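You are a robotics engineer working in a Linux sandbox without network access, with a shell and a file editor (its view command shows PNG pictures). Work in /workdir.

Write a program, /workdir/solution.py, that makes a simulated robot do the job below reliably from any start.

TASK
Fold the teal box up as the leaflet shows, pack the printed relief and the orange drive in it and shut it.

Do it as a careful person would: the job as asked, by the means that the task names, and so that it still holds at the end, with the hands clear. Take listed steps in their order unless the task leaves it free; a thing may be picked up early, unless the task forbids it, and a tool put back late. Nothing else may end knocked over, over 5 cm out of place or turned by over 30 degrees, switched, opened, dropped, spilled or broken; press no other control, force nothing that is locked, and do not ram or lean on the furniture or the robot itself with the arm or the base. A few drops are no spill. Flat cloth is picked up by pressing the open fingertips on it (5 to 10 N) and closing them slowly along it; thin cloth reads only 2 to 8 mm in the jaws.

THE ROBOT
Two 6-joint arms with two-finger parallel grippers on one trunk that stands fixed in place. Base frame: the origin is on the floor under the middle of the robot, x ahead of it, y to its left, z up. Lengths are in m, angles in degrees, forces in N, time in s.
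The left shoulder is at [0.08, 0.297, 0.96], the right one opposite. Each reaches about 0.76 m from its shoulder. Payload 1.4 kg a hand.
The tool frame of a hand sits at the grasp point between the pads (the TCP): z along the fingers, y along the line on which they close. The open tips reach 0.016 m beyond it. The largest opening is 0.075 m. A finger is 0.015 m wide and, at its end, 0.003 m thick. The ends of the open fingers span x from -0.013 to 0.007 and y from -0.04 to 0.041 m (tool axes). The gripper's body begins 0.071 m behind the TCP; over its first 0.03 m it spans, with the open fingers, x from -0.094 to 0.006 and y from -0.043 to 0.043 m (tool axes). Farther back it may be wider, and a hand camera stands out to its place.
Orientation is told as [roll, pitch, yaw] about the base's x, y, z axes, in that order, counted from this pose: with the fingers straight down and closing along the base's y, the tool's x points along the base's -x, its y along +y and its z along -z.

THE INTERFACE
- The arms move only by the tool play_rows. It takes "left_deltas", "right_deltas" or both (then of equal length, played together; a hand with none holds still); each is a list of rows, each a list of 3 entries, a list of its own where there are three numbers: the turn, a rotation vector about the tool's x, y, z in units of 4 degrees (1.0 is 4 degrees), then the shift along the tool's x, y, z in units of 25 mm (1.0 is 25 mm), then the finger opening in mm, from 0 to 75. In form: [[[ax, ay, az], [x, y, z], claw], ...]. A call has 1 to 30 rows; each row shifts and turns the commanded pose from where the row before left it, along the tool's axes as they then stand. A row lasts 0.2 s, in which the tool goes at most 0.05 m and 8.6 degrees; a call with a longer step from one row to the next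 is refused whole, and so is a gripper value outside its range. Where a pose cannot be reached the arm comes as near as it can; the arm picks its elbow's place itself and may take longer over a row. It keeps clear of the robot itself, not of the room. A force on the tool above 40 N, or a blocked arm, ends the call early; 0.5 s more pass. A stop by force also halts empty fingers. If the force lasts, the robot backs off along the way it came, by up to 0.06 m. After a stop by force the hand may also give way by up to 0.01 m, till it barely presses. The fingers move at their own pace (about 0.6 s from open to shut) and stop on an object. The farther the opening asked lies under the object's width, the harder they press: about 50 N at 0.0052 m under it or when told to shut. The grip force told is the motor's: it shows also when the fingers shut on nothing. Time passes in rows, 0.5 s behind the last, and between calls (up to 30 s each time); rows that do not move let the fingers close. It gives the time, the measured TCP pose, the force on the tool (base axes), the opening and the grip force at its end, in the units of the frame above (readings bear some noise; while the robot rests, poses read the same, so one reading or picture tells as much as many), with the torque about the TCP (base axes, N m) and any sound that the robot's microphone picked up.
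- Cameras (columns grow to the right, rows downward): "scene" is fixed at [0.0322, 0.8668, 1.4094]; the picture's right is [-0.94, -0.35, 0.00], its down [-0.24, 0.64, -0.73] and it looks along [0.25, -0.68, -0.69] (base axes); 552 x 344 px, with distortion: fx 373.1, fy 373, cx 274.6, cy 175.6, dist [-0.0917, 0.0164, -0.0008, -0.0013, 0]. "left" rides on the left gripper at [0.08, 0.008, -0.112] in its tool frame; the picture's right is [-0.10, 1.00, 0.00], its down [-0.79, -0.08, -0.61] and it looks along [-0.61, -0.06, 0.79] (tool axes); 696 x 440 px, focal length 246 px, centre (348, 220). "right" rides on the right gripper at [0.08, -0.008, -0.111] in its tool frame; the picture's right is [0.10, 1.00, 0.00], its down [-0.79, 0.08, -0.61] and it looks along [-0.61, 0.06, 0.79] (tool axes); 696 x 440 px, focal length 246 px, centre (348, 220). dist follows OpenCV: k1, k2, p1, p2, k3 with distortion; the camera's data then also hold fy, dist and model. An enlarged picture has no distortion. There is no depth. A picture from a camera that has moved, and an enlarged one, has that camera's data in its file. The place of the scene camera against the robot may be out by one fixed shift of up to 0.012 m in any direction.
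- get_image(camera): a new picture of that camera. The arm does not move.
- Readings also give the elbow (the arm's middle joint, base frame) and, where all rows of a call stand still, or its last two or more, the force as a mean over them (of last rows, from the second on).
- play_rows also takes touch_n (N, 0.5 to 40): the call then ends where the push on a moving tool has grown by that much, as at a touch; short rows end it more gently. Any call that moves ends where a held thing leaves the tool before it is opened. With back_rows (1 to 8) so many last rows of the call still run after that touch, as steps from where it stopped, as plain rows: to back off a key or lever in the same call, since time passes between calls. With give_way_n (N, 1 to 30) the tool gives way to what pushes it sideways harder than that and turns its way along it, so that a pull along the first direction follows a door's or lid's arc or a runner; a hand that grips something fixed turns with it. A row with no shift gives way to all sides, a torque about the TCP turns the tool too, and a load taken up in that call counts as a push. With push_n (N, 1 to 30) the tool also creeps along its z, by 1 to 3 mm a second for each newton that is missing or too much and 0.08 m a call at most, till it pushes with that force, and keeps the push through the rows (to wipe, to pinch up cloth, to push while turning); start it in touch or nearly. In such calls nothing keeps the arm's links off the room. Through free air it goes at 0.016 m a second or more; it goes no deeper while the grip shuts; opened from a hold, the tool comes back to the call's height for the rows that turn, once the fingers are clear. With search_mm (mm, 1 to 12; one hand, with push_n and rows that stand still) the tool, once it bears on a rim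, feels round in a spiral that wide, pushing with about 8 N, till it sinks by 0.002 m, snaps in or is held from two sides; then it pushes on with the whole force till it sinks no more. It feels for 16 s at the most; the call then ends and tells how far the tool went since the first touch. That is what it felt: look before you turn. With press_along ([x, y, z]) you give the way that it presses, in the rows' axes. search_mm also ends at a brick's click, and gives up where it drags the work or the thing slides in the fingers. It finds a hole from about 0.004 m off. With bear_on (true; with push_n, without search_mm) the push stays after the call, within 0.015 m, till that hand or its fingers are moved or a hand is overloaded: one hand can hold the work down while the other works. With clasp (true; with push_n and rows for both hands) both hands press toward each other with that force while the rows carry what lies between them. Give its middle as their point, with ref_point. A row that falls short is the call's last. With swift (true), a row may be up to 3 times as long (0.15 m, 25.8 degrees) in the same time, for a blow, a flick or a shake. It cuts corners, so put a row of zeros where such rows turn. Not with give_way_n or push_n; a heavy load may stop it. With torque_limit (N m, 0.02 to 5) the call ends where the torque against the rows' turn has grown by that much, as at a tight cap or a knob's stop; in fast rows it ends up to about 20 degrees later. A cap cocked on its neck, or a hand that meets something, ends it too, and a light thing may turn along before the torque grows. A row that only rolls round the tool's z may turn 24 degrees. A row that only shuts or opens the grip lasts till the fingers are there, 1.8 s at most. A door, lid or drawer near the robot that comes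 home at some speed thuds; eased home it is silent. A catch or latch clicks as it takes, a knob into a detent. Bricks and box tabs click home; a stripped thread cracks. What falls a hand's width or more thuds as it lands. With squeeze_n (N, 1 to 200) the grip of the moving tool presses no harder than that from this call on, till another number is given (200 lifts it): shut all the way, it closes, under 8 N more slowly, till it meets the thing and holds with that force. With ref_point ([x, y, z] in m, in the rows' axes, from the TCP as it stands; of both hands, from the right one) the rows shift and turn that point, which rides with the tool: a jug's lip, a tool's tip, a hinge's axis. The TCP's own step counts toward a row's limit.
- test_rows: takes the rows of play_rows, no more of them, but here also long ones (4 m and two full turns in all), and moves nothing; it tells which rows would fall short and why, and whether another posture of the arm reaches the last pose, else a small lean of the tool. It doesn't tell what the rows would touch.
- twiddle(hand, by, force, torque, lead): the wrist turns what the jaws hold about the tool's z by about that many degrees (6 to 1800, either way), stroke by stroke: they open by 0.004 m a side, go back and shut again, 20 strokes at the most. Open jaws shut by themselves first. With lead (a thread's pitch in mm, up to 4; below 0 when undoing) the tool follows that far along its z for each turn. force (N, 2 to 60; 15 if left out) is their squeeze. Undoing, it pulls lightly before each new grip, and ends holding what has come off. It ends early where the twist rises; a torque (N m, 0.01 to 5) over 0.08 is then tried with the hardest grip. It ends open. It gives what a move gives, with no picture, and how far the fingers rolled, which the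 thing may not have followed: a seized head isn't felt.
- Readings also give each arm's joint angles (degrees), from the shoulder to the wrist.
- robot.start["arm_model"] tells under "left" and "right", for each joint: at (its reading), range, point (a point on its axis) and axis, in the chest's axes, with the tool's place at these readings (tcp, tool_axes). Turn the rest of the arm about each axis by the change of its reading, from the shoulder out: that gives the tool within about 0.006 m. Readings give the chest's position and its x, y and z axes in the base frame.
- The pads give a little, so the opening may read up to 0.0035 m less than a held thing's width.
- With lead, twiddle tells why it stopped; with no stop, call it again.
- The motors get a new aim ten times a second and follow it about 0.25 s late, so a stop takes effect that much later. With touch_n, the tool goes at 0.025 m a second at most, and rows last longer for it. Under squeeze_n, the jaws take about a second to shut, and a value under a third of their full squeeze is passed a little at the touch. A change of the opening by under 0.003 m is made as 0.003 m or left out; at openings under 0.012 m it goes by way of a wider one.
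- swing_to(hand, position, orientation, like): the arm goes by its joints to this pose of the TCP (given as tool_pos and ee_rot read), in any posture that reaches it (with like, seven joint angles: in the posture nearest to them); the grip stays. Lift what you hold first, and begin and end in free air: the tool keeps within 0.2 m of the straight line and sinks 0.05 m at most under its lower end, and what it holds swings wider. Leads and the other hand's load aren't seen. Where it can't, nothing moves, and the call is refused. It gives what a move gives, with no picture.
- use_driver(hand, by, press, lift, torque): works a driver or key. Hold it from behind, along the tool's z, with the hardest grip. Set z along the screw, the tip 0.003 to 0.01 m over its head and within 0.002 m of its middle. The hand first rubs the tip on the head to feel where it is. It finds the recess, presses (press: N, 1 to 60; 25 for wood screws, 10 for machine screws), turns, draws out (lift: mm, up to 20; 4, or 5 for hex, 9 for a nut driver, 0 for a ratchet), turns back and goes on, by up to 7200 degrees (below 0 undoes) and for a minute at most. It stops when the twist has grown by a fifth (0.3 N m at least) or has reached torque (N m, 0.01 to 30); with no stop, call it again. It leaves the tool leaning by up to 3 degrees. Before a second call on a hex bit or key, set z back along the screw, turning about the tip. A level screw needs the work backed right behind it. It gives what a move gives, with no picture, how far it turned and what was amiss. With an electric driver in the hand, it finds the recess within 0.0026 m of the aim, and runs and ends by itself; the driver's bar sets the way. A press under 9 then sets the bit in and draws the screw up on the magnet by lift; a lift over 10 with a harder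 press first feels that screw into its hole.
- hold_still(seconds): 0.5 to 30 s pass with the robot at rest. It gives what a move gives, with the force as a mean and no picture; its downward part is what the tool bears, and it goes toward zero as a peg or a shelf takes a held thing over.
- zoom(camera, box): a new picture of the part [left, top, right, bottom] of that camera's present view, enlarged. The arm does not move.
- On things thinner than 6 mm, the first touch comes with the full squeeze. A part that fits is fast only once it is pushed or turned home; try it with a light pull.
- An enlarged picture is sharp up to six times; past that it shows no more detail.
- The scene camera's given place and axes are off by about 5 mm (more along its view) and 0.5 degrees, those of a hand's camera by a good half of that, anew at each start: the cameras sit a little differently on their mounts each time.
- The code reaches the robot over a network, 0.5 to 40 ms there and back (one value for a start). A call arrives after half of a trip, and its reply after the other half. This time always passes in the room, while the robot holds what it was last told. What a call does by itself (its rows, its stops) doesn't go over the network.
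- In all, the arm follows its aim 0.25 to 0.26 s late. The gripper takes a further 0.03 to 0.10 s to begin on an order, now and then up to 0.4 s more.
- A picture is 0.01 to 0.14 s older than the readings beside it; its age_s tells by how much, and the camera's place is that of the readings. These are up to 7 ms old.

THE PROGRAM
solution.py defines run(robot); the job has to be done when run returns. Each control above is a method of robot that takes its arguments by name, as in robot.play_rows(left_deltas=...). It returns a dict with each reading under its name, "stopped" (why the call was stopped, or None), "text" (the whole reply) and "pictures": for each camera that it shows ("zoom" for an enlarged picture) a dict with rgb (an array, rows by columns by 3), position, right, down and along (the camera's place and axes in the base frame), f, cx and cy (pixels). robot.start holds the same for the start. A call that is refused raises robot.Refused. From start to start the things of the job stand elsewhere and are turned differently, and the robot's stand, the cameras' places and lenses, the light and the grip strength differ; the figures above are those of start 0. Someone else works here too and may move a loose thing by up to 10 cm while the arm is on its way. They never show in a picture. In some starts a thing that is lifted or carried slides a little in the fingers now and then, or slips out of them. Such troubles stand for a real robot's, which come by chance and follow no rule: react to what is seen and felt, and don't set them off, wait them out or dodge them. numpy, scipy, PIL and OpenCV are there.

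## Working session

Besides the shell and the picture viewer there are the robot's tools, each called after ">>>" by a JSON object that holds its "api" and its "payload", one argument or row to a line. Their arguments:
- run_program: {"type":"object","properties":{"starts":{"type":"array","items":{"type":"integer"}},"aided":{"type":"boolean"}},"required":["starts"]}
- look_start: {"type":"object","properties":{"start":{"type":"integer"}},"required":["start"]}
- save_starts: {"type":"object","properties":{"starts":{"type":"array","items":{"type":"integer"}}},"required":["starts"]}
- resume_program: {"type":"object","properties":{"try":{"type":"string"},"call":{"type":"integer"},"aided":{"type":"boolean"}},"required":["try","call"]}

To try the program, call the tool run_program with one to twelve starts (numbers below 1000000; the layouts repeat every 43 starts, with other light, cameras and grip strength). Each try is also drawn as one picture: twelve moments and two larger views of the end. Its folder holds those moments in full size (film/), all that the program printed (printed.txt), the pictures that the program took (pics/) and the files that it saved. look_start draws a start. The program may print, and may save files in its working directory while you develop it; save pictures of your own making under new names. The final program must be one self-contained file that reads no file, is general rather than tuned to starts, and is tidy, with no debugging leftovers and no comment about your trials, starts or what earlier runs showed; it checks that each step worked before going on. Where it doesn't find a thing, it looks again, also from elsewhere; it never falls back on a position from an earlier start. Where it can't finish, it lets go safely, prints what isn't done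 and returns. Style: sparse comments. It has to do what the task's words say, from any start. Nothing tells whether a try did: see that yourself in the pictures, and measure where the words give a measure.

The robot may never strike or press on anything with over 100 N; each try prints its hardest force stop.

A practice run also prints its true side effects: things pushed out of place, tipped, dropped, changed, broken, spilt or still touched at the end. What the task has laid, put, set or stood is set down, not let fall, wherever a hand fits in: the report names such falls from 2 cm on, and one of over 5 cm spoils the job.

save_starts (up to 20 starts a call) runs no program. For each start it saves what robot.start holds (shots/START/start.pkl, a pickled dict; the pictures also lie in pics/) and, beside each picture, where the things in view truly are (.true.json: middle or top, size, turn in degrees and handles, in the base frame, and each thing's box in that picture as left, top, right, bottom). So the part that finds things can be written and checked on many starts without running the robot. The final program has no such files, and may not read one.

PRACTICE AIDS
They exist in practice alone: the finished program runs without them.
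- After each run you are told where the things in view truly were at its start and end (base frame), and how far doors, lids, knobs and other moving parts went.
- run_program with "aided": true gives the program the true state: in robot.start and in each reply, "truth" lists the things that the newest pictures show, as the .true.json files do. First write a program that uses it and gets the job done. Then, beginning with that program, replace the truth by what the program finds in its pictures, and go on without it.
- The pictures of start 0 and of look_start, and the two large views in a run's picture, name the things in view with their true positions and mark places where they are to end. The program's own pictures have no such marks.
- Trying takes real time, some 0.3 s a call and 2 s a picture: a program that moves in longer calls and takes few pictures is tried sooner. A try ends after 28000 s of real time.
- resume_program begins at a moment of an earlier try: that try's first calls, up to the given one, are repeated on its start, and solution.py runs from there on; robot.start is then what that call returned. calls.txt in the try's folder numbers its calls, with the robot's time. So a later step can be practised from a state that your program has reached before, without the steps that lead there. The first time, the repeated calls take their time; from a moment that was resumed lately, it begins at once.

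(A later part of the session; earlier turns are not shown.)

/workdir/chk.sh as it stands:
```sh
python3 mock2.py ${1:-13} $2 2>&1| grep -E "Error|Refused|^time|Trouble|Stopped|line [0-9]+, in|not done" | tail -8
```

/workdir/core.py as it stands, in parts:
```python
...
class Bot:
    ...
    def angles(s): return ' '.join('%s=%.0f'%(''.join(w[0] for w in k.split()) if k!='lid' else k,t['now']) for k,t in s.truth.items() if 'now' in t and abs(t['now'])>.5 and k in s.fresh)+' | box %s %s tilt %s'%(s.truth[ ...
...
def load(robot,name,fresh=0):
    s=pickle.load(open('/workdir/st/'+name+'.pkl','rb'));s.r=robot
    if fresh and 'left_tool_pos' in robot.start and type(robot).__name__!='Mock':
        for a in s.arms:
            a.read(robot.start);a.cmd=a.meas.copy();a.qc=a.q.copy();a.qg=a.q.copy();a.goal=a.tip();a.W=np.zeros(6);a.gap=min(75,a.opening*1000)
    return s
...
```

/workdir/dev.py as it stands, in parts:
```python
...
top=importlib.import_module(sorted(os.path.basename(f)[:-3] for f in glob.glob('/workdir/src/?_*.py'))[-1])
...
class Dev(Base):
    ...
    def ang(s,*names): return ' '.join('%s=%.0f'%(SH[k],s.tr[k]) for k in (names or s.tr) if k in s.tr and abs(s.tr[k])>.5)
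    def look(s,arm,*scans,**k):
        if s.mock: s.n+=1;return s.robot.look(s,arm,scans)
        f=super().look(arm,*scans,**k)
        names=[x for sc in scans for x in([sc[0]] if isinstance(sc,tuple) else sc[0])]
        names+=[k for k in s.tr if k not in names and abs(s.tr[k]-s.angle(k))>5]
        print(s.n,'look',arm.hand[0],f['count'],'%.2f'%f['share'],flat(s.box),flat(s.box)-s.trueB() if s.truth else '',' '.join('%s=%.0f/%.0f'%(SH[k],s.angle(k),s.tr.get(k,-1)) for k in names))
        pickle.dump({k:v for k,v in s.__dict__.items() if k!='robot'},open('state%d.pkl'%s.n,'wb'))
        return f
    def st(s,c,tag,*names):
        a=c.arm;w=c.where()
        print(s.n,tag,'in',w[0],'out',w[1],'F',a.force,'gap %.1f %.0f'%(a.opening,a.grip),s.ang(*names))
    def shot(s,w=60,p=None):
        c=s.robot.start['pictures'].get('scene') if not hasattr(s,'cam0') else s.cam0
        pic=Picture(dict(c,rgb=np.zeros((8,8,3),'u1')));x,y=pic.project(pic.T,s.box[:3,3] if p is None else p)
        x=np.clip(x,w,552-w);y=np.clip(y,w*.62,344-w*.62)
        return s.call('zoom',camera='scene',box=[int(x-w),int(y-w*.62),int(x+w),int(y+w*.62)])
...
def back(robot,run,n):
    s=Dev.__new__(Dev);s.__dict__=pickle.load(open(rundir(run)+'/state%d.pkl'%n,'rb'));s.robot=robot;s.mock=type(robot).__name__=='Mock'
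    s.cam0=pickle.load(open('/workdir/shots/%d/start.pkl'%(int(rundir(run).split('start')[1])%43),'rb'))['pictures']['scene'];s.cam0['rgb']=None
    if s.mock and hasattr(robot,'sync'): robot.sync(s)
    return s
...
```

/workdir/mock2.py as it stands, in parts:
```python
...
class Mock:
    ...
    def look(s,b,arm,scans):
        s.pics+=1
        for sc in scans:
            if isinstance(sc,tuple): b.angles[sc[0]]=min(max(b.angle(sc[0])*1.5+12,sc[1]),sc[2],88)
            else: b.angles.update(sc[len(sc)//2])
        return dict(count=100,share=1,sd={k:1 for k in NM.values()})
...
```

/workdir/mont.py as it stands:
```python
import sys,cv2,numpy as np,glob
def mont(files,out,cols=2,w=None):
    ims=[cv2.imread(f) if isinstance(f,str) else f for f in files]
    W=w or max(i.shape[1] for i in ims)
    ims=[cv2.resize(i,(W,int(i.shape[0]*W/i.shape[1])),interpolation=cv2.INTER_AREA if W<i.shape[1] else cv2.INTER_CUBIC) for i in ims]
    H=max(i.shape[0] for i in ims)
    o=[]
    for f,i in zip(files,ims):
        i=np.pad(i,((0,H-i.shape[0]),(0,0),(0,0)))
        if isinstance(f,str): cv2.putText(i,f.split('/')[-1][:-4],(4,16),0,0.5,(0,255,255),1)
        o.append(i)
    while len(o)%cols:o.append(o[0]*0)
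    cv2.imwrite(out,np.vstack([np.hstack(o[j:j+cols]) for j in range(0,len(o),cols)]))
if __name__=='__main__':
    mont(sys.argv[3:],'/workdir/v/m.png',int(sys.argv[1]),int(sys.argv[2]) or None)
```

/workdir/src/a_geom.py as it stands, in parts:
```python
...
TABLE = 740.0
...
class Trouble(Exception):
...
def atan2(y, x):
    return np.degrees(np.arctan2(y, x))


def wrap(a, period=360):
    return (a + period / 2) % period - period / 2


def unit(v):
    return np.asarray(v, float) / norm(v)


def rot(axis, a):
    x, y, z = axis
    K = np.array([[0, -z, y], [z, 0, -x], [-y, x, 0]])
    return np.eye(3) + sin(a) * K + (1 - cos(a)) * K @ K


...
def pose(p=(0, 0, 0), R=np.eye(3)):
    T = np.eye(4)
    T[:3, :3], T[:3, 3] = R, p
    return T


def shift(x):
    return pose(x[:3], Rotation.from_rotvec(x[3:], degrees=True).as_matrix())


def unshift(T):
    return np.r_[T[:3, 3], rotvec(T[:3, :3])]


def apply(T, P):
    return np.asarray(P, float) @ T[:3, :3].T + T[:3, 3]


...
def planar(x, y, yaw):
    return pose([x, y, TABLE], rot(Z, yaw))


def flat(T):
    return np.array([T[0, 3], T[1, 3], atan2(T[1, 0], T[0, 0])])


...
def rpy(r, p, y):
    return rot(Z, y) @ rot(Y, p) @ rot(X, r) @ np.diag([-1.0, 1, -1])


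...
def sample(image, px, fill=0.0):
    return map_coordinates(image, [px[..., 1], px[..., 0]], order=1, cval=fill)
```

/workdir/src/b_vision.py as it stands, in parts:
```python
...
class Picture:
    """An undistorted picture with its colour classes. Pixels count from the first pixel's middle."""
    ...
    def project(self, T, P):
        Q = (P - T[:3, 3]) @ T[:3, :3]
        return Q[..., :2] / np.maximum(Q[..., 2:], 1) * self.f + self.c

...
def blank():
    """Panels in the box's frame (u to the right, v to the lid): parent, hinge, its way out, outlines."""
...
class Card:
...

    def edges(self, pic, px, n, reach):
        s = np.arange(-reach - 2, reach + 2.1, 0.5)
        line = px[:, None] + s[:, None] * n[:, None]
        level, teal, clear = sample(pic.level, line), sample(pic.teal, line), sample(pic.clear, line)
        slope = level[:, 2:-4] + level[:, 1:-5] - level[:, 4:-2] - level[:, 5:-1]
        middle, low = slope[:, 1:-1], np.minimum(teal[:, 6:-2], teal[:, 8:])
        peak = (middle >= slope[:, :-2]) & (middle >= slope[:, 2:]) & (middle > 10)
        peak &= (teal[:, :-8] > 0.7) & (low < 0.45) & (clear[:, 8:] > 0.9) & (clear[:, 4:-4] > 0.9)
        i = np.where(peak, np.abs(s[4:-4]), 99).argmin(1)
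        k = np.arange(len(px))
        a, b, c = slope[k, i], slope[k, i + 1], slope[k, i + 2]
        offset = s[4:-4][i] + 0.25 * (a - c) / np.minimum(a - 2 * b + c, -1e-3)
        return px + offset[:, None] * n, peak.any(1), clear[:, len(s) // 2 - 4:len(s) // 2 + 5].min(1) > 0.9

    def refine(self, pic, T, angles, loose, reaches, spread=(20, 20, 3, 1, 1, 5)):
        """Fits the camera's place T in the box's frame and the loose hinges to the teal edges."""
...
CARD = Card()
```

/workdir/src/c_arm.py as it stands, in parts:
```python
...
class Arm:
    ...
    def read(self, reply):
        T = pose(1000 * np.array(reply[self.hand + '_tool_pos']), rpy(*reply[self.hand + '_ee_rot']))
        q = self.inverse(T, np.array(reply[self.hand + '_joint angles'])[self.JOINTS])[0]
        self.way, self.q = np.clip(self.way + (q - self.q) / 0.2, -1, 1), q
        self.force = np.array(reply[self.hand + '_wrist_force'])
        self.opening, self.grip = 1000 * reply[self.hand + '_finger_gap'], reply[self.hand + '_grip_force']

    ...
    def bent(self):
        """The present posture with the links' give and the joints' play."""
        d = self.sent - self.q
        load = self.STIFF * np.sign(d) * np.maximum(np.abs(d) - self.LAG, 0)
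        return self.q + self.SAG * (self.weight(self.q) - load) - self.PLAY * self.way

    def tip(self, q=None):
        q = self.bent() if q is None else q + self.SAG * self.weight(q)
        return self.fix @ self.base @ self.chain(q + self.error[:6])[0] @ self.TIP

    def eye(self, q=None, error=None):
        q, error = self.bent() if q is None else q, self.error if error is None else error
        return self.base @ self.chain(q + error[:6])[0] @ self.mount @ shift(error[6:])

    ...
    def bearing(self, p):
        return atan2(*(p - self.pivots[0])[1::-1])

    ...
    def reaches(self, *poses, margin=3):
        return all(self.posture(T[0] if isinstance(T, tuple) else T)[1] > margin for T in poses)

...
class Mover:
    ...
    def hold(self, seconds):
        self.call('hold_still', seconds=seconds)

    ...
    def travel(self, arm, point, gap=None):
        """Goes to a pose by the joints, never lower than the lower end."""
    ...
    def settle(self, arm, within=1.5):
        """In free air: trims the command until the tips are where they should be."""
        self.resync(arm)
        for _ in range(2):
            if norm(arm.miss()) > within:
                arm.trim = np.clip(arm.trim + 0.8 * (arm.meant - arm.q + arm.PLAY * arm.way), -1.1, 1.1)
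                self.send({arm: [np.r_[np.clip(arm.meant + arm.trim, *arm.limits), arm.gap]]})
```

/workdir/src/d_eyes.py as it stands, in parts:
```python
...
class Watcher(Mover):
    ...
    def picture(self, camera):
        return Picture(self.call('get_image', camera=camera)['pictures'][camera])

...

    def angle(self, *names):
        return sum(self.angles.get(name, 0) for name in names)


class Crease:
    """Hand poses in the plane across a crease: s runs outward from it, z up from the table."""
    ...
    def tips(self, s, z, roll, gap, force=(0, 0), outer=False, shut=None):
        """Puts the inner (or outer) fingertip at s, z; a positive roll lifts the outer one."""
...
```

>>> {"api": "resume_program", "payload": {
  "try": "runs/054_start13",
  "call": 231,
  "aided": true
}}

```text
start 13: the program ran to its end; ended at 397 s after 28 calls; force stops 0; side effects: scan box is still touched; scan box inner is still touched; picture: runs/055_start13/film.png
truly, at the start (base frame, m): teal box middle [0.419, 0.055, 0.741], turned -10.0 degrees; printed relief middle [0.403, -0.168, 0.752], turned 171.0 degrees; teal box inside top [0.419, 0.056, 0.743], turned -10.0 degrees; orange drive middle [0.538, -0.239, 0.749], turned 114.0 degrees; teal box left side middle [0.317, 0.073, 0.741], turned to 0.0 degrees (shut 90.0, open 0.0); teal box left back ear middle [0.337, 0.179, 0.741], turned to 0.0 degrees (shut 90.0, open 0.0); teal box left front ear middle [0.298, -0.035, 0.741], turned to -0.0 degrees (shut 90.0, open 0.0); teal box back wall middle [0.438, 0.161, 0.741], turned to -0.0 degrees (shut 90.0, open 0.0); teal box front wall middle [0.399, -0.052, 0.741], turned to -0.0 degrees (shut 90.0, open 0.0); teal box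 wall top middle [0.395, -0.076, 0.741], turned to 0.0 degrees (shut 90.0, open 0.0); teal box inner wall middle [0.39, -0.1, 0.741], turned to 0.0 degrees (shut 90.0, open 0.0); teal box right side middle [0.52, 0.036, 0.741], turned to 0.0 degrees (shut 90.0, open 0.0); teal box left lid wing middle [0.365, 0.282, 0.741], turned to 0.0 degrees (shut 90.0, open 0.0); teal box right back ear middle [0.539, 0.142, 0.741], turned to 0.0 degrees (shut 90.0, open 0.0); teal box lid middle [0.457, 0.262, 0.741], turned to 0.0 degrees (shut 90.0, open 0.0); teal box right front ear middle [0.5, -0.072, 0.741], turned to -0.0 degrees (shut 90.0, open 0.0)
truly, at the end (base frame, m): teal box middle [0.393, 0.089, 0.741], turned -9.0 degrees; printed relief middle [0.403, -0.168, 0.752], turned 171.0 degrees; teal box inside top [0.393, 0.091, 0.743], turned -9.0 degrees; orange drive middle [0.538, -0.239, 0.749], turned 114.0 degrees; teal box inner wall middle [0.381, 0.015, 0.808], turned to 2.5 degrees (shut 90.0, open 0.0); teal box back wall middle [0.41, 0.196, 0.742], turned to 0.4 degrees (shut 90.0, open 0.0); teal box wall top middle [0.379, 0.002, 0.787], turned to 34.9 degrees (shut 90.0, open 0.0); teal box left back ear middle [0.343, 0.186, 0.769], turned to 78.4 degrees (shut 90.0, open 0.0); teal box front wall middle [0.379, 0.002, 0.763], turned to 85.4 degrees (shut 90.0, open 0.0); teal box right back ear middle [0.47, 0.165, 0.769], turned to 79.8 degrees (shut 90.0, open 0.0); teal box left front ear middle [0.319, 0.017, 0.77], turned to 90.4 degrees (shut 90.0, open 0.0); teal box right front ear middle [0.44, -0.003, 0.77], turned to 90.3 degrees (shut 90.0, open 0.0); teal box left side middle [0.306, 0.103, 0.762], turned to 73.8 degrees (shut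 90.0, open 0.0); teal box right side middle [0.479, 0.075, 0.762], turned to 74.1 degrees (shut 90.0, open 0.0); teal box lid middle [0.426, 0.298, 0.742], turned to -0.4 degrees (shut 90.0, open 0.0); teal box left lid wing middle [0.334, 0.315, 0.742], turned to 0.1 degrees (shut 90.0, open 0.0)
truly, parts that move: teal box left side turns from 90 (shut) to 0 (open) degrees: 0 at the start, 0 to 76.9 on the way, 73.8 at the end; teal box left back ear turns from 90 (shut) to 0 (open) degrees: 0 at the start, 0 to 78.6 on the way, 78.4 at the end; teal box left front ear turns from 90 (shut) to 0 (open) degrees: -0 at the start, -0 to 131.6 on the way, 90.4 at the end; teal box back wall turns from 90 (shut) to 0 (open) degrees: -0 at the start, -0 to 0.5 on the way, 0.4 at the end; teal box front wall turns from 90 (shut) to 0 (open) degrees: -0 at the start, -0 to 100 on the way, 85.4 at the end; teal box wall top turns from 90 (shut) to 0 (open) degrees: 0 at the start, -1.1 to 57.7 on the way, 34.9 at the end; teal box inner wall turns from 90 (shut) to 0 (open) degrees: 0 at the start, -0.7 to 12.9 on the way, 2.5 at the end; teal box right side turns from 90 (shut) to 0 (open) degrees: 0 at the start, 0 to 74.1 on the way, 74.1 at the end
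235 edge in [62.8  4.3] out [88.4 -1.4] F [ -2.  -10.4   1.7] gap 26.2 4 fro=4 top=-1 inn=-1
236 arc in [45.9 52. ] out [71.  46.2] F [-1.9 -4.9  1.1] gap 25.8 3 fro=25 top=12 inn=11
237 in in [34.6 63.3] out [60. 58.] F [ 0.5 -6.5  4.3] gap 26.0 3 fro=33 top=14 inn=13
238 in in [ 9.3 64.5] out [34.3 59.3] F [-2.3 -6.   2.3] gap 25.6 2 fro=44 top=30 inn=10
239 in in [-32.4  69.6] out [-7.6 63.5] F [-2.2 -1.7  2. ] gap 25.6 1 fro=88 top=22 inn=6
243 look r 204 0.68 [387.   79.7  -9.7] [-6.  -9.3 -0.7] fro=56/49 top=0/13 inn=0/1
247 up in [-10.   77.1] out [23.4 56.4] F [-1.1 -1.9  0.4] gap 39.3 0 s-=77 be-=78 fe-=92 fro=90 top=17 inn=3 s+=74 be+=80 fe+=92
248 push in [-18.6  67.4] out [15.9 48.6] F [-0.8 -2.1  2.4] gap 39.3 0 s-=77 be-=78 fe-=107 fro=94 top=25 inn=7 s+=74 be+=80 fe+=104
250 52 in [-29.1  56.4] out [-0.1 40. ] F [-2.3 -3.5  4.4] gap 33.4 0 s-=73 be-=78 fe-=130 fro=99 top=41 inn=11 s+=73 be+=80 fe+=130
252 75 in [-32.2  51.9] out [-9.3 46.1] F [-1.8 -2.2  7.6] gap 23.6 1 s-=71 be-=78 fe-=131 fro=100 top=52 inn=10 s+=72 be+=80 fe+=134
254 90 in [-31.7  52. ] out [-20.   50.7] F [-1.8 -0.7  8.9] gap 11.8 0 s-=72 be-=78 fe-=131 fro=99 top=54 inn=11 s+=72 be+=80 fe+=131
256 clamp in [-30.2  51.2] out [-24.9  50.6] F [-0.3  0.5  8. ] gap 5.3 1 s-=74 be-=78 fe-=132 fro=98 top=58 inn=11 s+=74 be+=80 fe+=132
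259 look r 117 0.60 [383.   79.6  -9.1] [-10.   -9.4  -0.1] fro=92/85 top=65/35 inn=65/2 fe-=84/90 fe+=85/90
s-=74 be-=78 fe-=90 fro=85 top=35 inn=2 s+=74 be+=80 fe+=90
```

```bash
cd /workdir && ls runs/055_start13/pics/ | grep png | tr '\n' ' '; python3 mont.py 3 552 $(ls runs/055_start13/pics/*zoom.png | tail -6)
```

```text
283_right.png 293_zoom.png 296_right.png 302_zoom.png 304_zoom.png 307_zoom.png 309_zoom.png 311_zoom.png 313_right.png 
```

View /workdir/v/m.png

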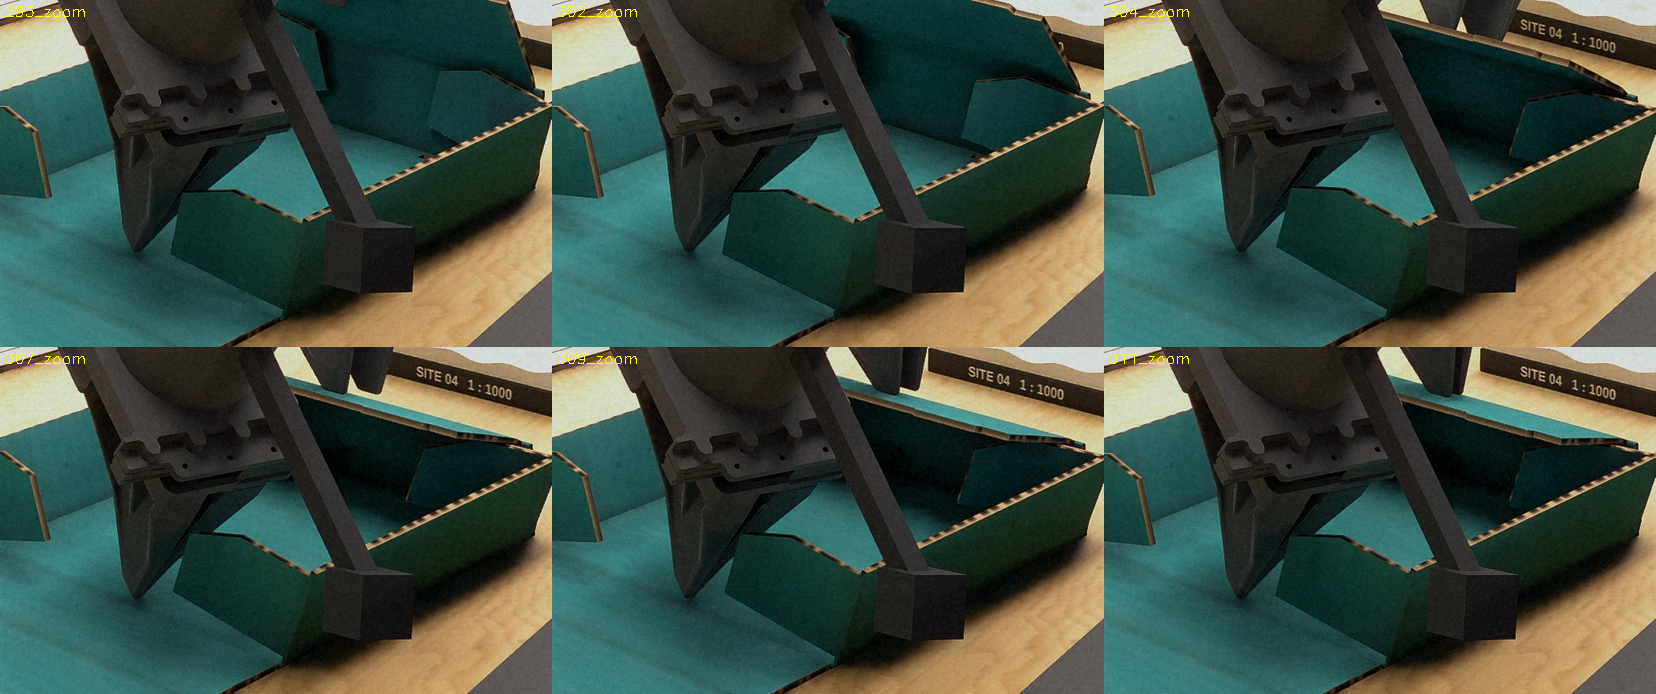

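```bash
cd /workdir
cat > solution.py <<'E'
import sys; sys.path.insert(0,'/workdir')
from dev import *
F3=('front','top','inner');F5=F3+('front ear-','front ear+','side-','side+')
def grid(f,t,i): return [dict(front=a,top=g,inner=h) for a in f for g in t for h in i]
d=lambda t:np.array([cos(t),sin(t)])
def chain(al,g1,g2,r,off=0): return [0,1.5]+42.9*d(al)+6.8*d(al+g1)+r*d(al+g1+g2)+off*d(al+g1+g2-90)
def crease(b,c,L=40.3,S=13,roll=-12,g=25):
    a=c.arm;z=2.5*sin(-roll);Q=lambda s,z,F=(0,0):c.tips(49.7+s,z,roll,g,F,outer=True)
    b.go(a,Q(L+9,9));b.settle(a)
    b.go(a,Q(L+7,z),Q(L+6,z,(-1,-4)),Q(L,z,(-4,-4)),Q(L,z,(-S,-4)),Q(L,z,(-S,-4)),pace=3);b.st(c,'edge',*F3)
    for part in ((3,7,12,18),(25,32,40)):
        b.go(a,*[Q(L*cos(t),z+L*sin(t),-(S-t/8)*d(t)+2*d(t+90)) for t in part],pace=9);b.st(c,'arc',*F3)
    b.go(a,Q(20,25,(-5,-2)),Q(10,24,(-4,-2)),pace=6);b.st(c,'in',*F3)
    b.go(a,*[Q(*([0,1.5]+24*d(t)+1.5*d(t-90)),4*d(t+90)+[0,-1]) for t in (85,100,115)],pace=6);b.st(c,'in',*F3)
    b.go(a,*[Q(*([0,1.5]+24*d(t)+1.5*d(t-90)),4*d(t+90)+[0,-1]) for t in (125,135,145,155)],pace=6);b.st(c,'in',*F3);b.shot()
    b.hold(3)
    b.go(a,Q(-8,30),Q(15,40),c.tips(70,70,-15,30,outer=True));b.look(a,grid((0,6),(0,12,24,36),range(10,105,5)))
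def carry(b,c,end=45):
    a=c.arm;g1,g2=b.angle('top'),b.angle('inner')
    def G(al,gap,shut=None,r=20):
        ph=min(al+g1+g2-90,22)
        return c.tips(*chain(al,g1,ph+90-al-g1,r,-gap/2),ph,gap,shut=shut)
    b.go(a,G(0,24,r=55),G(0,24));b.settle(a)
    b.go(a,*[G(0,3,0)]*6,squeeze_n=15);b.st(c,'grip',*F5)
    b.go(a,*[G(al,3,0) for al in np.linspace(5,end,8)]);b.st(c,'carry',*F5);b.hold(2)
    b.go(a,G(35,3,0),G(25,3,0),*[G(22,3,24)]*2,G(22,24,r=58),c.tips(85,70,-25,0))
    b.look(a,grid(range(0,40,4),(0,12,24),range(20,105,6)))
def rise(b,c):
    a=c.arm;al=b.angle('front');I=lambda p,F=(0,0):c.tips(*p,-38,0,F)
    b.go(a,I((72,30)),I((66,5)));b.settle(a)
    b.go(a,I((52,4)),*[I([0,1.5]+42*d(t)+4*d(t-90),3*d(t+90)) for t in (20,30,40,50,60)],pace=7);b.st(c,'rise',*F5)
    b.go(a,*[I([0,1.5]+(42-(t-60)/5)*d(t)+4*d(t-90),3*d(t+90)) for t in (70,80,90)],pace=7);b.st(c,'rise',*F5);b.shot();b.hold(4)
    b.go(a,I((30,34)),I((55,45)),c.tips(60,75,-45,36));b.look(a,grid(range(20,80,4),(0,12,24),range(20,105,6)))
def over(b,c):
    a=c.arm;Q=lambda p,ph,g,F=(0,0):c.tips(*p,ph,g,F,outer=True)
    b.go(a,Q((60,35),-45,36));b.settle(a)
    b.go(a,Q((30,35),-45,36,(-2,0)),Q((2.5,35),-45,36,(-3,0)),pace=8);b.st(c,'up',*F5);b.shot()
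    for part in ((175,190),(205,220),(235,250),(260,270)):
        way=[]
        for psi in part:
            g1=np.interp(psi,[165,230,270],[5,25,80]);A=chain(89,g1,psi-89-g1,np.interp(psi,[165,230,270],[24,28,28]),1.5)
            T=np.array([2,np.interp(psi,[165,230,270],[35,28,18])]);v=T-A;way.append(Q(T,atan2(v[1],v[0]),norm(v),(-1.5,-np.interp(psi,[165,200,250],[1,3,1]))))
        b.go(a,*way,pace=5,squeeze_n=25);b.st(c,psi,*F5);b.shot()
    b.go(a,*[c.tips(2,18,0,9.8,outer=True,shut=5)]*4);b.st(c,'clamp',*F5)
    b.go(a,*[c.tips(2,18,0,9.8,(0,-12),outer=True,shut=5)]*2);b.st(c,'down',*F5);b.shot()
    b.go(a,Q((2,18),0,9.8),*[Q((12,18),0,30)]*3,Q((12,80),0,30),Q((60,100),-20,30));print(b.ang())
def run(robot):
    b=back(robot,54,204);L,R=b.arms
    c=Crease(b,R,[-8,-86.6],[0,-1],-1)
    crease(b,c)
    if b.angle('inner')<45: return
    carry(b,c)
    if b.angle('front')<10: return
    rise(b,c)
    if b.angle('front')>35: over(b,c)
E
sh chk.sh
```

```text
time 15 pics 1 cpu 0 {}
```

```bash
cd /workdir && python3 - <<'E'
import re
s=open('mock2.py').read()
s=s.replace("else: b.angles.update(sc[len(sc)//2])","else: b.angles.update({k:np.percentile([o[k] for o in sc],55) for k in sc[0]})")
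open('mock2.py','w').write(s)
E
sh chk.sh
```

```text
time 50 pics 3 cpu 1 {}
```

>>> {"api": "resume_program", "payload": {
  "try": "runs/054_start13",
  "call": 204,
  "aided": true
}}

```text
start 13: the program ran to its end; ended at 351 s after 13 calls; force stops 0; side effects: scan box is still touched; picture: runs/056_start13/film.png
truly, at the start (base frame, m): teal box middle [0.419, 0.055, 0.741], turned -10.0 degrees; printed relief middle [0.403, -0.168, 0.752], turned 171.0 degrees; teal box inside top [0.419, 0.056, 0.743], turned -10.0 degrees; orange drive middle [0.538, -0.239, 0.749], turned 114.0 degrees; teal box left side middle [0.317, 0.073, 0.741], turned to 0.0 degrees (shut 90.0, open 0.0); teal box left back ear middle [0.337, 0.179, 0.741], turned to 0.0 degrees (shut 90.0, open 0.0); teal box left front ear middle [0.298, -0.035, 0.741], turned to -0.0 degrees (shut 90.0, open 0.0); teal box back wall middle [0.438, 0.161, 0.741], turned to -0.0 degrees (shut 90.0, open 0.0); teal box front wall middle [0.399, -0.052, 0.741], turned to -0.0 degrees (shut 90.0, open 0.0); teal box wall top middle [0.395, -0.076, 0.741], turned to 0.0 degrees (shut 90.0, open 0.0); teal box inner wall middle [0.39, -0.1, 0.741], turned to 0.0 degrees (shut 90.0, open 0.0); teal box right side middle [0.52, 0.036, 0.741], turned to 0.0 degrees (shut 90.0, open 0.0); teal box left lid wing middle [0.365, 0.282, 0.741], turned to 0.0 degrees (shut 90.0, open 0.0); teal box right back ear middle [0.539, 0.142, 0.741], turned to 0.0 degrees (shut 90.0, open 0.0); teal box lid middle [0.457, 0.262, 0.741], turned to 0.0 degrees (shut 90.0, open 0.0); teal box right front ear middle [0.5, -0.072, 0.741], turned to -0.0 degrees (shut 90.0, open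 0.0)
truly, at the end (base frame, m): teal box middle [0.393, 0.095, 0.741], turned -9.0 degrees; printed relief middle [0.403, -0.168, 0.752], turned 171.0 degrees; teal box inside top [0.394, 0.097, 0.743], turned -9.0 degrees; orange drive middle [0.538, -0.239, 0.749], turned 114.0 degrees; teal box back wall middle [0.411, 0.202, 0.742], turned to 0.5 degrees (shut 90.0, open 0.0); teal box left back ear middle [0.345, 0.192, 0.768], turned to 78.5 degrees (shut 90.0, open 0.0); teal box right back ear middle [0.471, 0.171, 0.769], turned to 79.9 degrees (shut 90.0, open 0.0); teal box inner wall middle [0.368, -0.061, 0.742], turned to 0.8 degrees (shut 90.0, open 0.0); teal box wall top middle [0.372, -0.036, 0.742], turned to 0.6 degrees (shut 90.0, open 0.0); teal box front wall middle [0.376, -0.012, 0.742], turned to 0.0 degrees (shut 90.0, open 0.0); teal box left front ear middle [0.32, 0.02, 0.769], turned to 84.5 degrees (shut 90.0, open 0.0); teal box left side middle [0.308, 0.109, 0.763], turned to 76.9 degrees (shut 90.0, open 0.0); teal box right front ear middle [0.44, 0.001, 0.77], turned to 86.1 degrees (shut 90.0, open 0.0); teal box right side middle [0.48, 0.081, 0.762], turned to 73.8 degrees (shut 90.0, open 0.0); teal box lid middle [0.428, 0.303, 0.742], turned to -0.5 degrees (shut 90.0, open 0.0); teal box left lid wing middle [0.336, 0.321, 0.742], turned to 0.1 degrees (shut 90.0, open 0.0)
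truly, parts that move: teal box left side turns from 90 (shut) to 0 (open) degrees: 0 at the start, 0 to 76.9 on the way, 76.9 at the end; teal box left back ear turns from 90 (shut) to 0 (open) degrees: 0 at the start, 0 to 78.6 on the way, 78.5 at the end; teal box left front ear turns from 90 (shut) to 0 (open) degrees: -0 at the start, -0 to 84.6 on the way, 84.5 at the end; teal box back wall turns from 90 (shut) to 0 (open) degrees: -0 at the start, -0 to 0.5 on the way, 0.5 at the end; teal box front wall turns from 90 (shut) to 0 (open) degrees: -0 at the start, -0.2 to 8.4 on the way, 0 at the end; teal box wall top turns from 90 (shut) to 0 (open) degrees: 0 at the start, 0 to 6.8 on the way, 0.6 at the end; teal box inner wall turns from 90 (shut) to 0 (open) degrees: 0 at the start, 0 to 5.9 on the way, 0.8 at the end; teal box right side turns from 90 (shut) to 0 (open) degrees: 0 at the start, 0 to 73.8 on the way, 73.8 at the end
208 edge in [62.9  5.5] out [88.7 -0.1] F [ -0.7 -11.2   3.3] gap 26.4 6 
209 arc in [56.8 17.9] out [82.2 11.6] F [-0.8 -9.6  0.7] gap 26.2 4 fro=5 top=4 inn=4
210 arc in [54.8 25. ] out [80.2 19.5] F [ 0.  -5.7  1.3] gap 26.0 2 fro=8 top=6 inn=5
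211 in in [54.3 21.6] out [80.1 17.9] F [-1.3 -7.2  0.8] gap 26.0 4 fro=6 top=7 inn=6
212 in in [54.4 14.8] out [80.5 12.8] F [-1.3 -8.5  1.6] gap 26.2 4 fro=4 top=6 inn=6
213 in in [54.8  3.1] out [81.   2.4] F [-0.3 -9.8  7.5] gap 26.2 4 top=2 inn=4
217 look r 216 0.86 [388.9  85.5  -9.9] [-4.1 -9.5 -0.9] fro=0/0 top=0/1 inn=9/1
```

```bash
cd /workdir
cat > t4.py <<'E'
from dev import *
for st in range(32):
    T={}
    for c in ('left','right','scene'):
        for t in json.load(open(f'shots/{st}/pics/000_{c}.true.json'))['things']: T[t['name']]=t
    bx=T['teal box'];o='%2d box %3.0f %4.0f %4.0f |'%(st,bx['centre'][0]*1000,bx['centre'][1]*1000,bx['yaw']);need=-999
    for k,(l,w) in(('printed relief',(118,52)),('orange drive',(95,52))):
        if k not in T: o+=' -- |';continue
        t=T[k];P=apply(planar(t['centre'][0]*1000,t['centre'][1]*1000,t['yaw']),[[a*l/2,c*w/2,0] for a in np.linspace(-1,1,9) for c in(-1,1)])
        m=abs(P[:,0]-390)<140;y=P[m,1].max() if m.any() else -999;need=max(need,y+205)
        o+=' %3.0f %4.0f %4.0f |'%(t['centre'][0]*1000,t['centre'][1]*1000,t['yaw'])
    print(o,'By>%.0f'%need,[k for k in T if 'teal box' not in k and k not in('printed relief','orange drive')])
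E
python3 t4.py
```

```text
 0 box 308  232    5 | 247  -48 -134 | 475 -126  -61 | By>218 ['leaflet']
 1 box 481  116   25 | 371 -123  -95 | 580 -307   36 | By>143 []
 2 box 364  227   -5 | 555 -152   83 | 368 -116  -39 | By>139 []
 3 box 422  -40  -17 | 638 -118 -108 | 589 -315  -23 | By>-794 []
 4 box 470  230   17 | 402  -25  -34 | 564 -242   40 | By>235 []
 5 box 492   23   -3 | 367 -213    2 | 572 -335   17 | By>20 []
 6 box 485  207   22 | 522  -43    5 | 590 -161   99 | By>188 []
 7 box 464  326  161 | 418 -137 -170 | 600  -67   35 | By>104 []
 8 box 437  235  157 | 442 -136  -97 | 559  -97   84 | By>131 []
 9 box 396  174   18 | 477 -208 -137 | 292  -22  -43 | By>234 []
10 box 447  -16  -27 | 389 -267   79 | 628 -201  -34 | By>1 []
11 box 446  188    3 | 534 -144 -110 | 668  -30  137 | By>125 []
12 box 417  125  -10 | 492  -99   74 | 608 -139  -93 | By>170 []
13 box 419   55  -10 | 403 -168  171 | 538 -239  114 | By>72 []
14 box 354  146    3 | 278 -127  162 | 431 -222 -103 | By>112 []
15 box 347  170  -35 | 441  -57  164 | 557  -54   96 | By>196 []
16 box 327  151   -6 | 245 -175   93 | 416 -299  -59 | By>90 ['leaflet']
17 box 386  273 -161 | 354 -123  -72 | 677 -100  -61 | By>146 []
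18 box 468  146   19 | 338 -216    2 | 648 -136  -53 | By>17 []
19 box 321  257   21 | 315  -60   85 | 493  -45  -18 | By>206 []
20 box 424  122   11 | 537 -167 -105 | 697 -128  -67 | By>102 []
21 box 471  231  -19 | 433 -122  103 | 342    6   94 | By>260 []
22 box 404  191    1 | 465 -170   74 | 562  -44  153 | By>159 []
23 box 327   90  -14 | 517 -281  133 | 383 -344 -137 | By>-15 []
24 box 565  220   43 | 424 -190   96 | 553  -88   99 | By>160 []
25 box 472  271   -1 | 372  -43   31 | 472 -186   22 | By>215 []
26 box 438  189  -11 | 408 -118   48 | 600 -124  -16 | By>148 []
27 box 441  176  -27 | 406 -178  -94 | 532 -125 -140 | By>108 []
28 box 321  196   -1 | 505 -111  -97 | 392  -52 -122 | By>207 []
29 box 439   98   10 | 344 -226  -15 | 579 -236  -55 | By>19 []
30 box 460   65   -7 | 402 -216  104 | 540 -227  104 | By>53 []
31 box 399  151   -5 | 294 -240  -32 | 418 -160   93 | By>94 []
```

```bash
cd /workdir && python3 - <<'E'
s=open('src/b_vision.py').read()
s=s.replace('''    def edges(self, pic, px, n, reach):''','''    def search(self, pic, T, yaws):
        """The likeliest places of the flat blank in a picture, best first."""
        cell, corner = 5.0, np.array([-100, -600])
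        rows, cols = np.mgrid[:300, :230]
        px = pic.project(T, np.dstack([corner[0] + cell * cols, corner[1] + cell * rows, 0 * rows + TABLE]))
        seen = sample((2 * pic.teal - 1) * pic.clear, px).astype('f4')
        found = []
        for yaw in yaws:
            shape = np.zeros((151, 151), 'u1')
            for outline in (o for panel in self.PANELS.values() for o in panel[3]):
                cv2.fillConvexPoly(shape, np.int32(16 * (outline @ rot(Z, yaw)[:2, :2].T / cell + 75)), 1, shift=4)
            pattern = 2 * shape.astype('f4') - cv2.dilate(shape, np.ones((11, 11), 'u1'))
            _, score, _, at = cv2.minMaxLoc(cv2.filter2D(seen, -1, pattern, borderType=cv2.BORDER_CONSTANT))
            found.append((score / shape.sum(), *(corner + cell * np.array(at)), yaw))
        found.sort(reverse=True)
        rivals = [f for f in found if abs(wrap(f[3] - found[0][3])) > 150]
        return [planar(*f[1:]) for f in found[:1] + rivals[:1] if f[0] > 0.1]

    def edges(self, pic, px, n, reach):''')
open('src/b_vision.py','w').write(s)
s=open('src/d_eyes.py').read()
s=s.replace('''    def angle(self, *names):''','''    def facing(self, arm, p, lean=0, turn=0, roll=0):
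        """A pose with the fingers down at p, leaning away from the arm's foot."""
        return pose(p, rot(Z, arm.bearing(p)) @ rpy(roll, -lean, 0) @ rot(Z, turn))

    def park(self, arm):
        self.travel(arm, self.facing(arm, np.array([290, 430 * arm.side, TABLE + 190])), 75)

    def sight(self, arm, yaws):
        """Finds the flat blank anywhere in this hand's picture."""
        pic = self.picture(arm.hand)
        fits = [CARD.refine(pic, inv(B) @ arm.eye(), {}, {}, (16, 12, 9, 6, 4, 3, 2, 2), (40, 40, 30, 5, 5, 8))
                for B in CARD.search(pic, arm.eye(), yaws)]
        return max((f for f in fits if f['count'] > 70 and f['share'] > 0.7), key=lambda f: f['count'], default=None)

    def find_box(self):
        arm = self.left
        for x, y in ((340, 190), (340, 360), (330, 30), (420, 220)):
            self.travel(arm, pose([x, y, TABLE + 260], rpy(0, -8, 0)), 75)
            fit = self.sight(arm, np.arange(-180, 180, 4))
            if fit:
                self.box = planar(*flat(arm.eye() @ inv(fit['T'])))
                return [(arm.bent(), fit)]
        raise Trouble('the flat box is not to be seen')

    def calibrate(self, arm, views):
        """Finds the arm's joint and camera errors from views of the flat blank."""
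        spots = apply(self.box, [[0, v, 0] for v in range(-60, 200, 20)])
        spot = spots[norm(spots[:, :2] - [380, 170 * arm.side], axis=1).argmin()]
        foot, known = arm.pivots[0] * [1, 1, 0], self.box
        out = unit(spot * [1, 1, 0] - foot)
        for back, height, lean, turn, roll in ((50, 150, 8, 0, 0), (120, 160, 5, 55, 0), (80, 105, 20, 20, -25),
                                               (80, 105, 20, -20, 25), (120, 125, 12, -55, 0)):
            for r in np.arange(min((spot - foot) @ out - back, 370 / max(out[0], 0.8)), 150, -10):
                T = self.facing(arm, foot + r * out + (TABLE + height) * Z, lean, turn, roll)
                if arm.reaches(T, margin=6):
                    self.travel(arm, T, 75)
                    fit = self.sight(arm, flat(self.box)[2] + np.arange(-12, 13, 3))
                    if fit:
                        views.append((arm.bent(), fit))
                        known = self.adjust(arm, views, known)
                    break
        if len(views) < 3:
            raise Trouble('the %s hand cannot see the box' % arm.hand)
        if arm is self.left:
            self.box = planar(*flat(known))
        arm.base = self.box @ inv(known)
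        arm.goal = arm.tip(arm.meant)

    def adjust(self, arm, views, box):
        """Fits the arm's errors and the box's place, as this arm would read it, to the views."""
        spread = np.array([1, 1, 1, 2.5, 2.5, 2.5, 2, 2, 3, 0.25, 0.25, 0.25, 99, 99, 3, 0.4, 0.4, 99])
        level = planar(*flat(box))
        roots = [np.linalg.cholesky(fit['H'] + 1e-6 * np.eye(6)).T / np.sqrt(fit['count']) / 0.2 for _, fit in views]

        def residuals(x):
            into = inv(level @ shift(x[12:]))
            misfit = [root @ unshift(into @ arm.eye(q, x[:12]) @ inv(fit['T'])) for root, (q, fit) in zip(roots, views)]
            return np.r_[np.ravel(misfit), x / spread]

        x = least_squares(residuals, np.r_[arm.error, np.zeros(6)], loss='soft_l1', f_scale=3).x
        arm.error = x[:12]
        arm.goal = arm.tip(arm.meant)
        return level @ shift(x[12:])

    def angle(self, *names):''')
open('src/d_eyes.py','w').write(s)
E
cat > t5.py <<'E'
from dev import *
for st in range(32):
    S=pickle.load(open(f'shots/{st}/start.pkl','rb'));T={}
    for c in ('left','right','scene'):
        for t in json.load(open(f'shots/{st}/pics/000_{c}.true.json'))['things']: T[t['name']]=t
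    bx=T['teal box'];tr=np.array([bx['centre'][0]*1000,bx['centre'][1]*1000,bx['yaw']]);o='%2d'%st
    for c in('left','right','scene'):
        pic=Picture(S['pictures'][c]);t0=time.time();Bs=CARD.search(pic,pic.T,np.arange(-180,180,4));o+=' |'
        fits=[CARD.refine(pic, inv(B) @ pic.T, {}, {}, (16, 12, 9, 6, 4, 3, 2, 2) if c!='scene' else (6,4,3,2,2), (40, 40, 30, 5, 5, 8)) for B in Bs]
        for f in fits:
            e=flat(pic.T@inv(f['T']))-tr;o+=' %d/%.2f %s'%(f['count'],f['share'],'ok' if norm(e[:2])<60 and abs(wrap(e[2]))<12 else 'X')
    print(o,'%.1f'%(time.time()-t0))
E
python3 t5.py
```

```text
 0 | 221/0.89 ok 55/0.25 X | 0/0.00 X 0/0.00 X | 280/0.98 ok 104/0.28 X 0.4
 1 | 301/0.97 ok 91/0.28 X | 79/0.59 X 164/0.97 ok | 334/0.98 ok 111/0.32 X 0.4
 2 | 341/0.94 ok 69/0.19 X | 35/0.65 X 4/0.09 X | 320/0.94 ok 148/0.43 X 0.4
 3 | 192/0.98 ok 92/0.51 X | 218/0.98 ok 101/0.47 X | 301/0.94 ok 204/0.65 X 0.4
 4 | 290/0.92 ok 72/0.23 X | 182/0.97 ok 102/0.65 X | 322/0.96 ok 119/0.36 X 0.4
 5 | 268/0.97 ok 88/0.32 X | 191/0.96 ok 119/0.59 X | 325/0.96 ok 140/0.41 X 0.4
 6 | 298/0.96 ok 99/0.32 X | 126/0.96 X 82/0.59 X | 340/0.98 ok 140/0.37 X 0.4
 7 | 303/0.97 ok 112/0.42 X | 11/0.13 X 67/0.92 ok | 363/0.91 ok 119/0.29 X 0.4
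 8 | 287/0.83 ok 69/0.22 X | 131/0.89 ok 46/0.53 X | 334/0.96 ok 94/0.27 X 0.4
 9 | 322/0.95 ok 73/0.23 X | 173/0.97 ok 86/0.56 X | 400/0.98 ok 132/0.35 X 0.4
10 | 187/0.75 ok 82/0.42 X | 287/0.86 ok 90/0.32 X | 304/0.94 ok 128/0.40 X 0.4
11 | 322/0.94 ok 106/0.31 X | 56/0.76 X 27/0.33 X | 428/0.98 ok 122/0.27 X 0.4
12 | 325/0.96 ok 87/0.25 X | 324/0.91 ok 110/0.27 X | 328/0.95 ok 108/0.31 X 0.4
13 | 329/0.99 ok 77/0.23 X | 373/0.94 ok 79/0.22 X | 320/0.96 ok 135/0.39 X 0.4
14 | 368/0.98 ok 81/0.22 X | 0/0.00 X 3/0.01 X | 243/0.95 ok 185/0.56 X 0.4
15 | 353/0.96 ok 81/0.25 X | 184/0.99 ok 98/0.50 X | 297/0.96 ok 144/0.43 X 0.4
16 | 314/0.94 ok 60/0.16 X | 172/0.86 ok 66/0.37 X | 279/0.93 ok 128/0.42 X 0.4
17 | 375/0.99 ok 76/0.24 X | 140/0.95 ok 76/0.55 X | 375/0.98 ok 115/0.33 X 0.4
18 | 270/0.86 ok 116/0.38 X | 86/0.93 ok 60/0.68 X | 322/0.92 ok 158/0.49 X 0.4
19 | 286/0.97 ok 74/0.27 X | 0/0.00 X 0/0.00 X | 247/0.97 ok 134/0.57 X 0.4
20 | 277/0.95 ok 69/0.23 X | 203/0.97 ok 97/0.56 X | 377/0.97 ok 128/0.39 X 0.4
21 | 279/0.98 ok 75/0.24 X | 293/0.89 ok 77/0.26 X | 317/0.96 ok 162/0.46 X 0.4
22 | 336/0.98 ok 81/0.24 X | 65/0.60 X 19/0.11 X | 328/0.96 ok 163/0.44 X 0.4
23 | 352/0.92 ok 79/0.23 X | 187/0.97 ok 92/0.50 X | 354/0.74 ok 131/0.32 X 0.4
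24 | 272/0.99 ok 78/0.29 X | 151/0.98 ok 98/0.64 X | 420/0.98 ok 109/0.32 X 0.4
25 | 299/0.96 ok 120/0.40 X | 126/0.98 ok 76/0.60 X | 329/0.96 ok 147/0.39 X 0.4
26 | 295/0.95 ok 77/0.24 X | 100/0.97 X 58/0.55 X | 320/0.96 ok 129/0.39 X 0.4
27 | 275/0.96 ok 95/0.32 X | 119/0.96 ok 0/0.00 X | 307/0.96 ok 133/0.42 X 0.4
28 | 309/0.94 ok 83/0.28 X | 93/0.26 ok 33/0.11 X | 321/0.96 ok 169/0.41 X 0.4
29 | 395/0.98 ok 96/0.27 X | 233/0.97 ok 126/0.59 X | 235/0.97 ok 144/0.48 X 0.4
30 | 273/0.98 ok 74/0.26 X | 212/0.96 ok 111/0.52 X | 338/0.98 ok 115/0.34 X 0.4
31 | 333/0.95 ok 69/0.20 X | 202/0.98 ok 105/0.54 X | 336/0.97 ok 138/0.40 X 0.4
```

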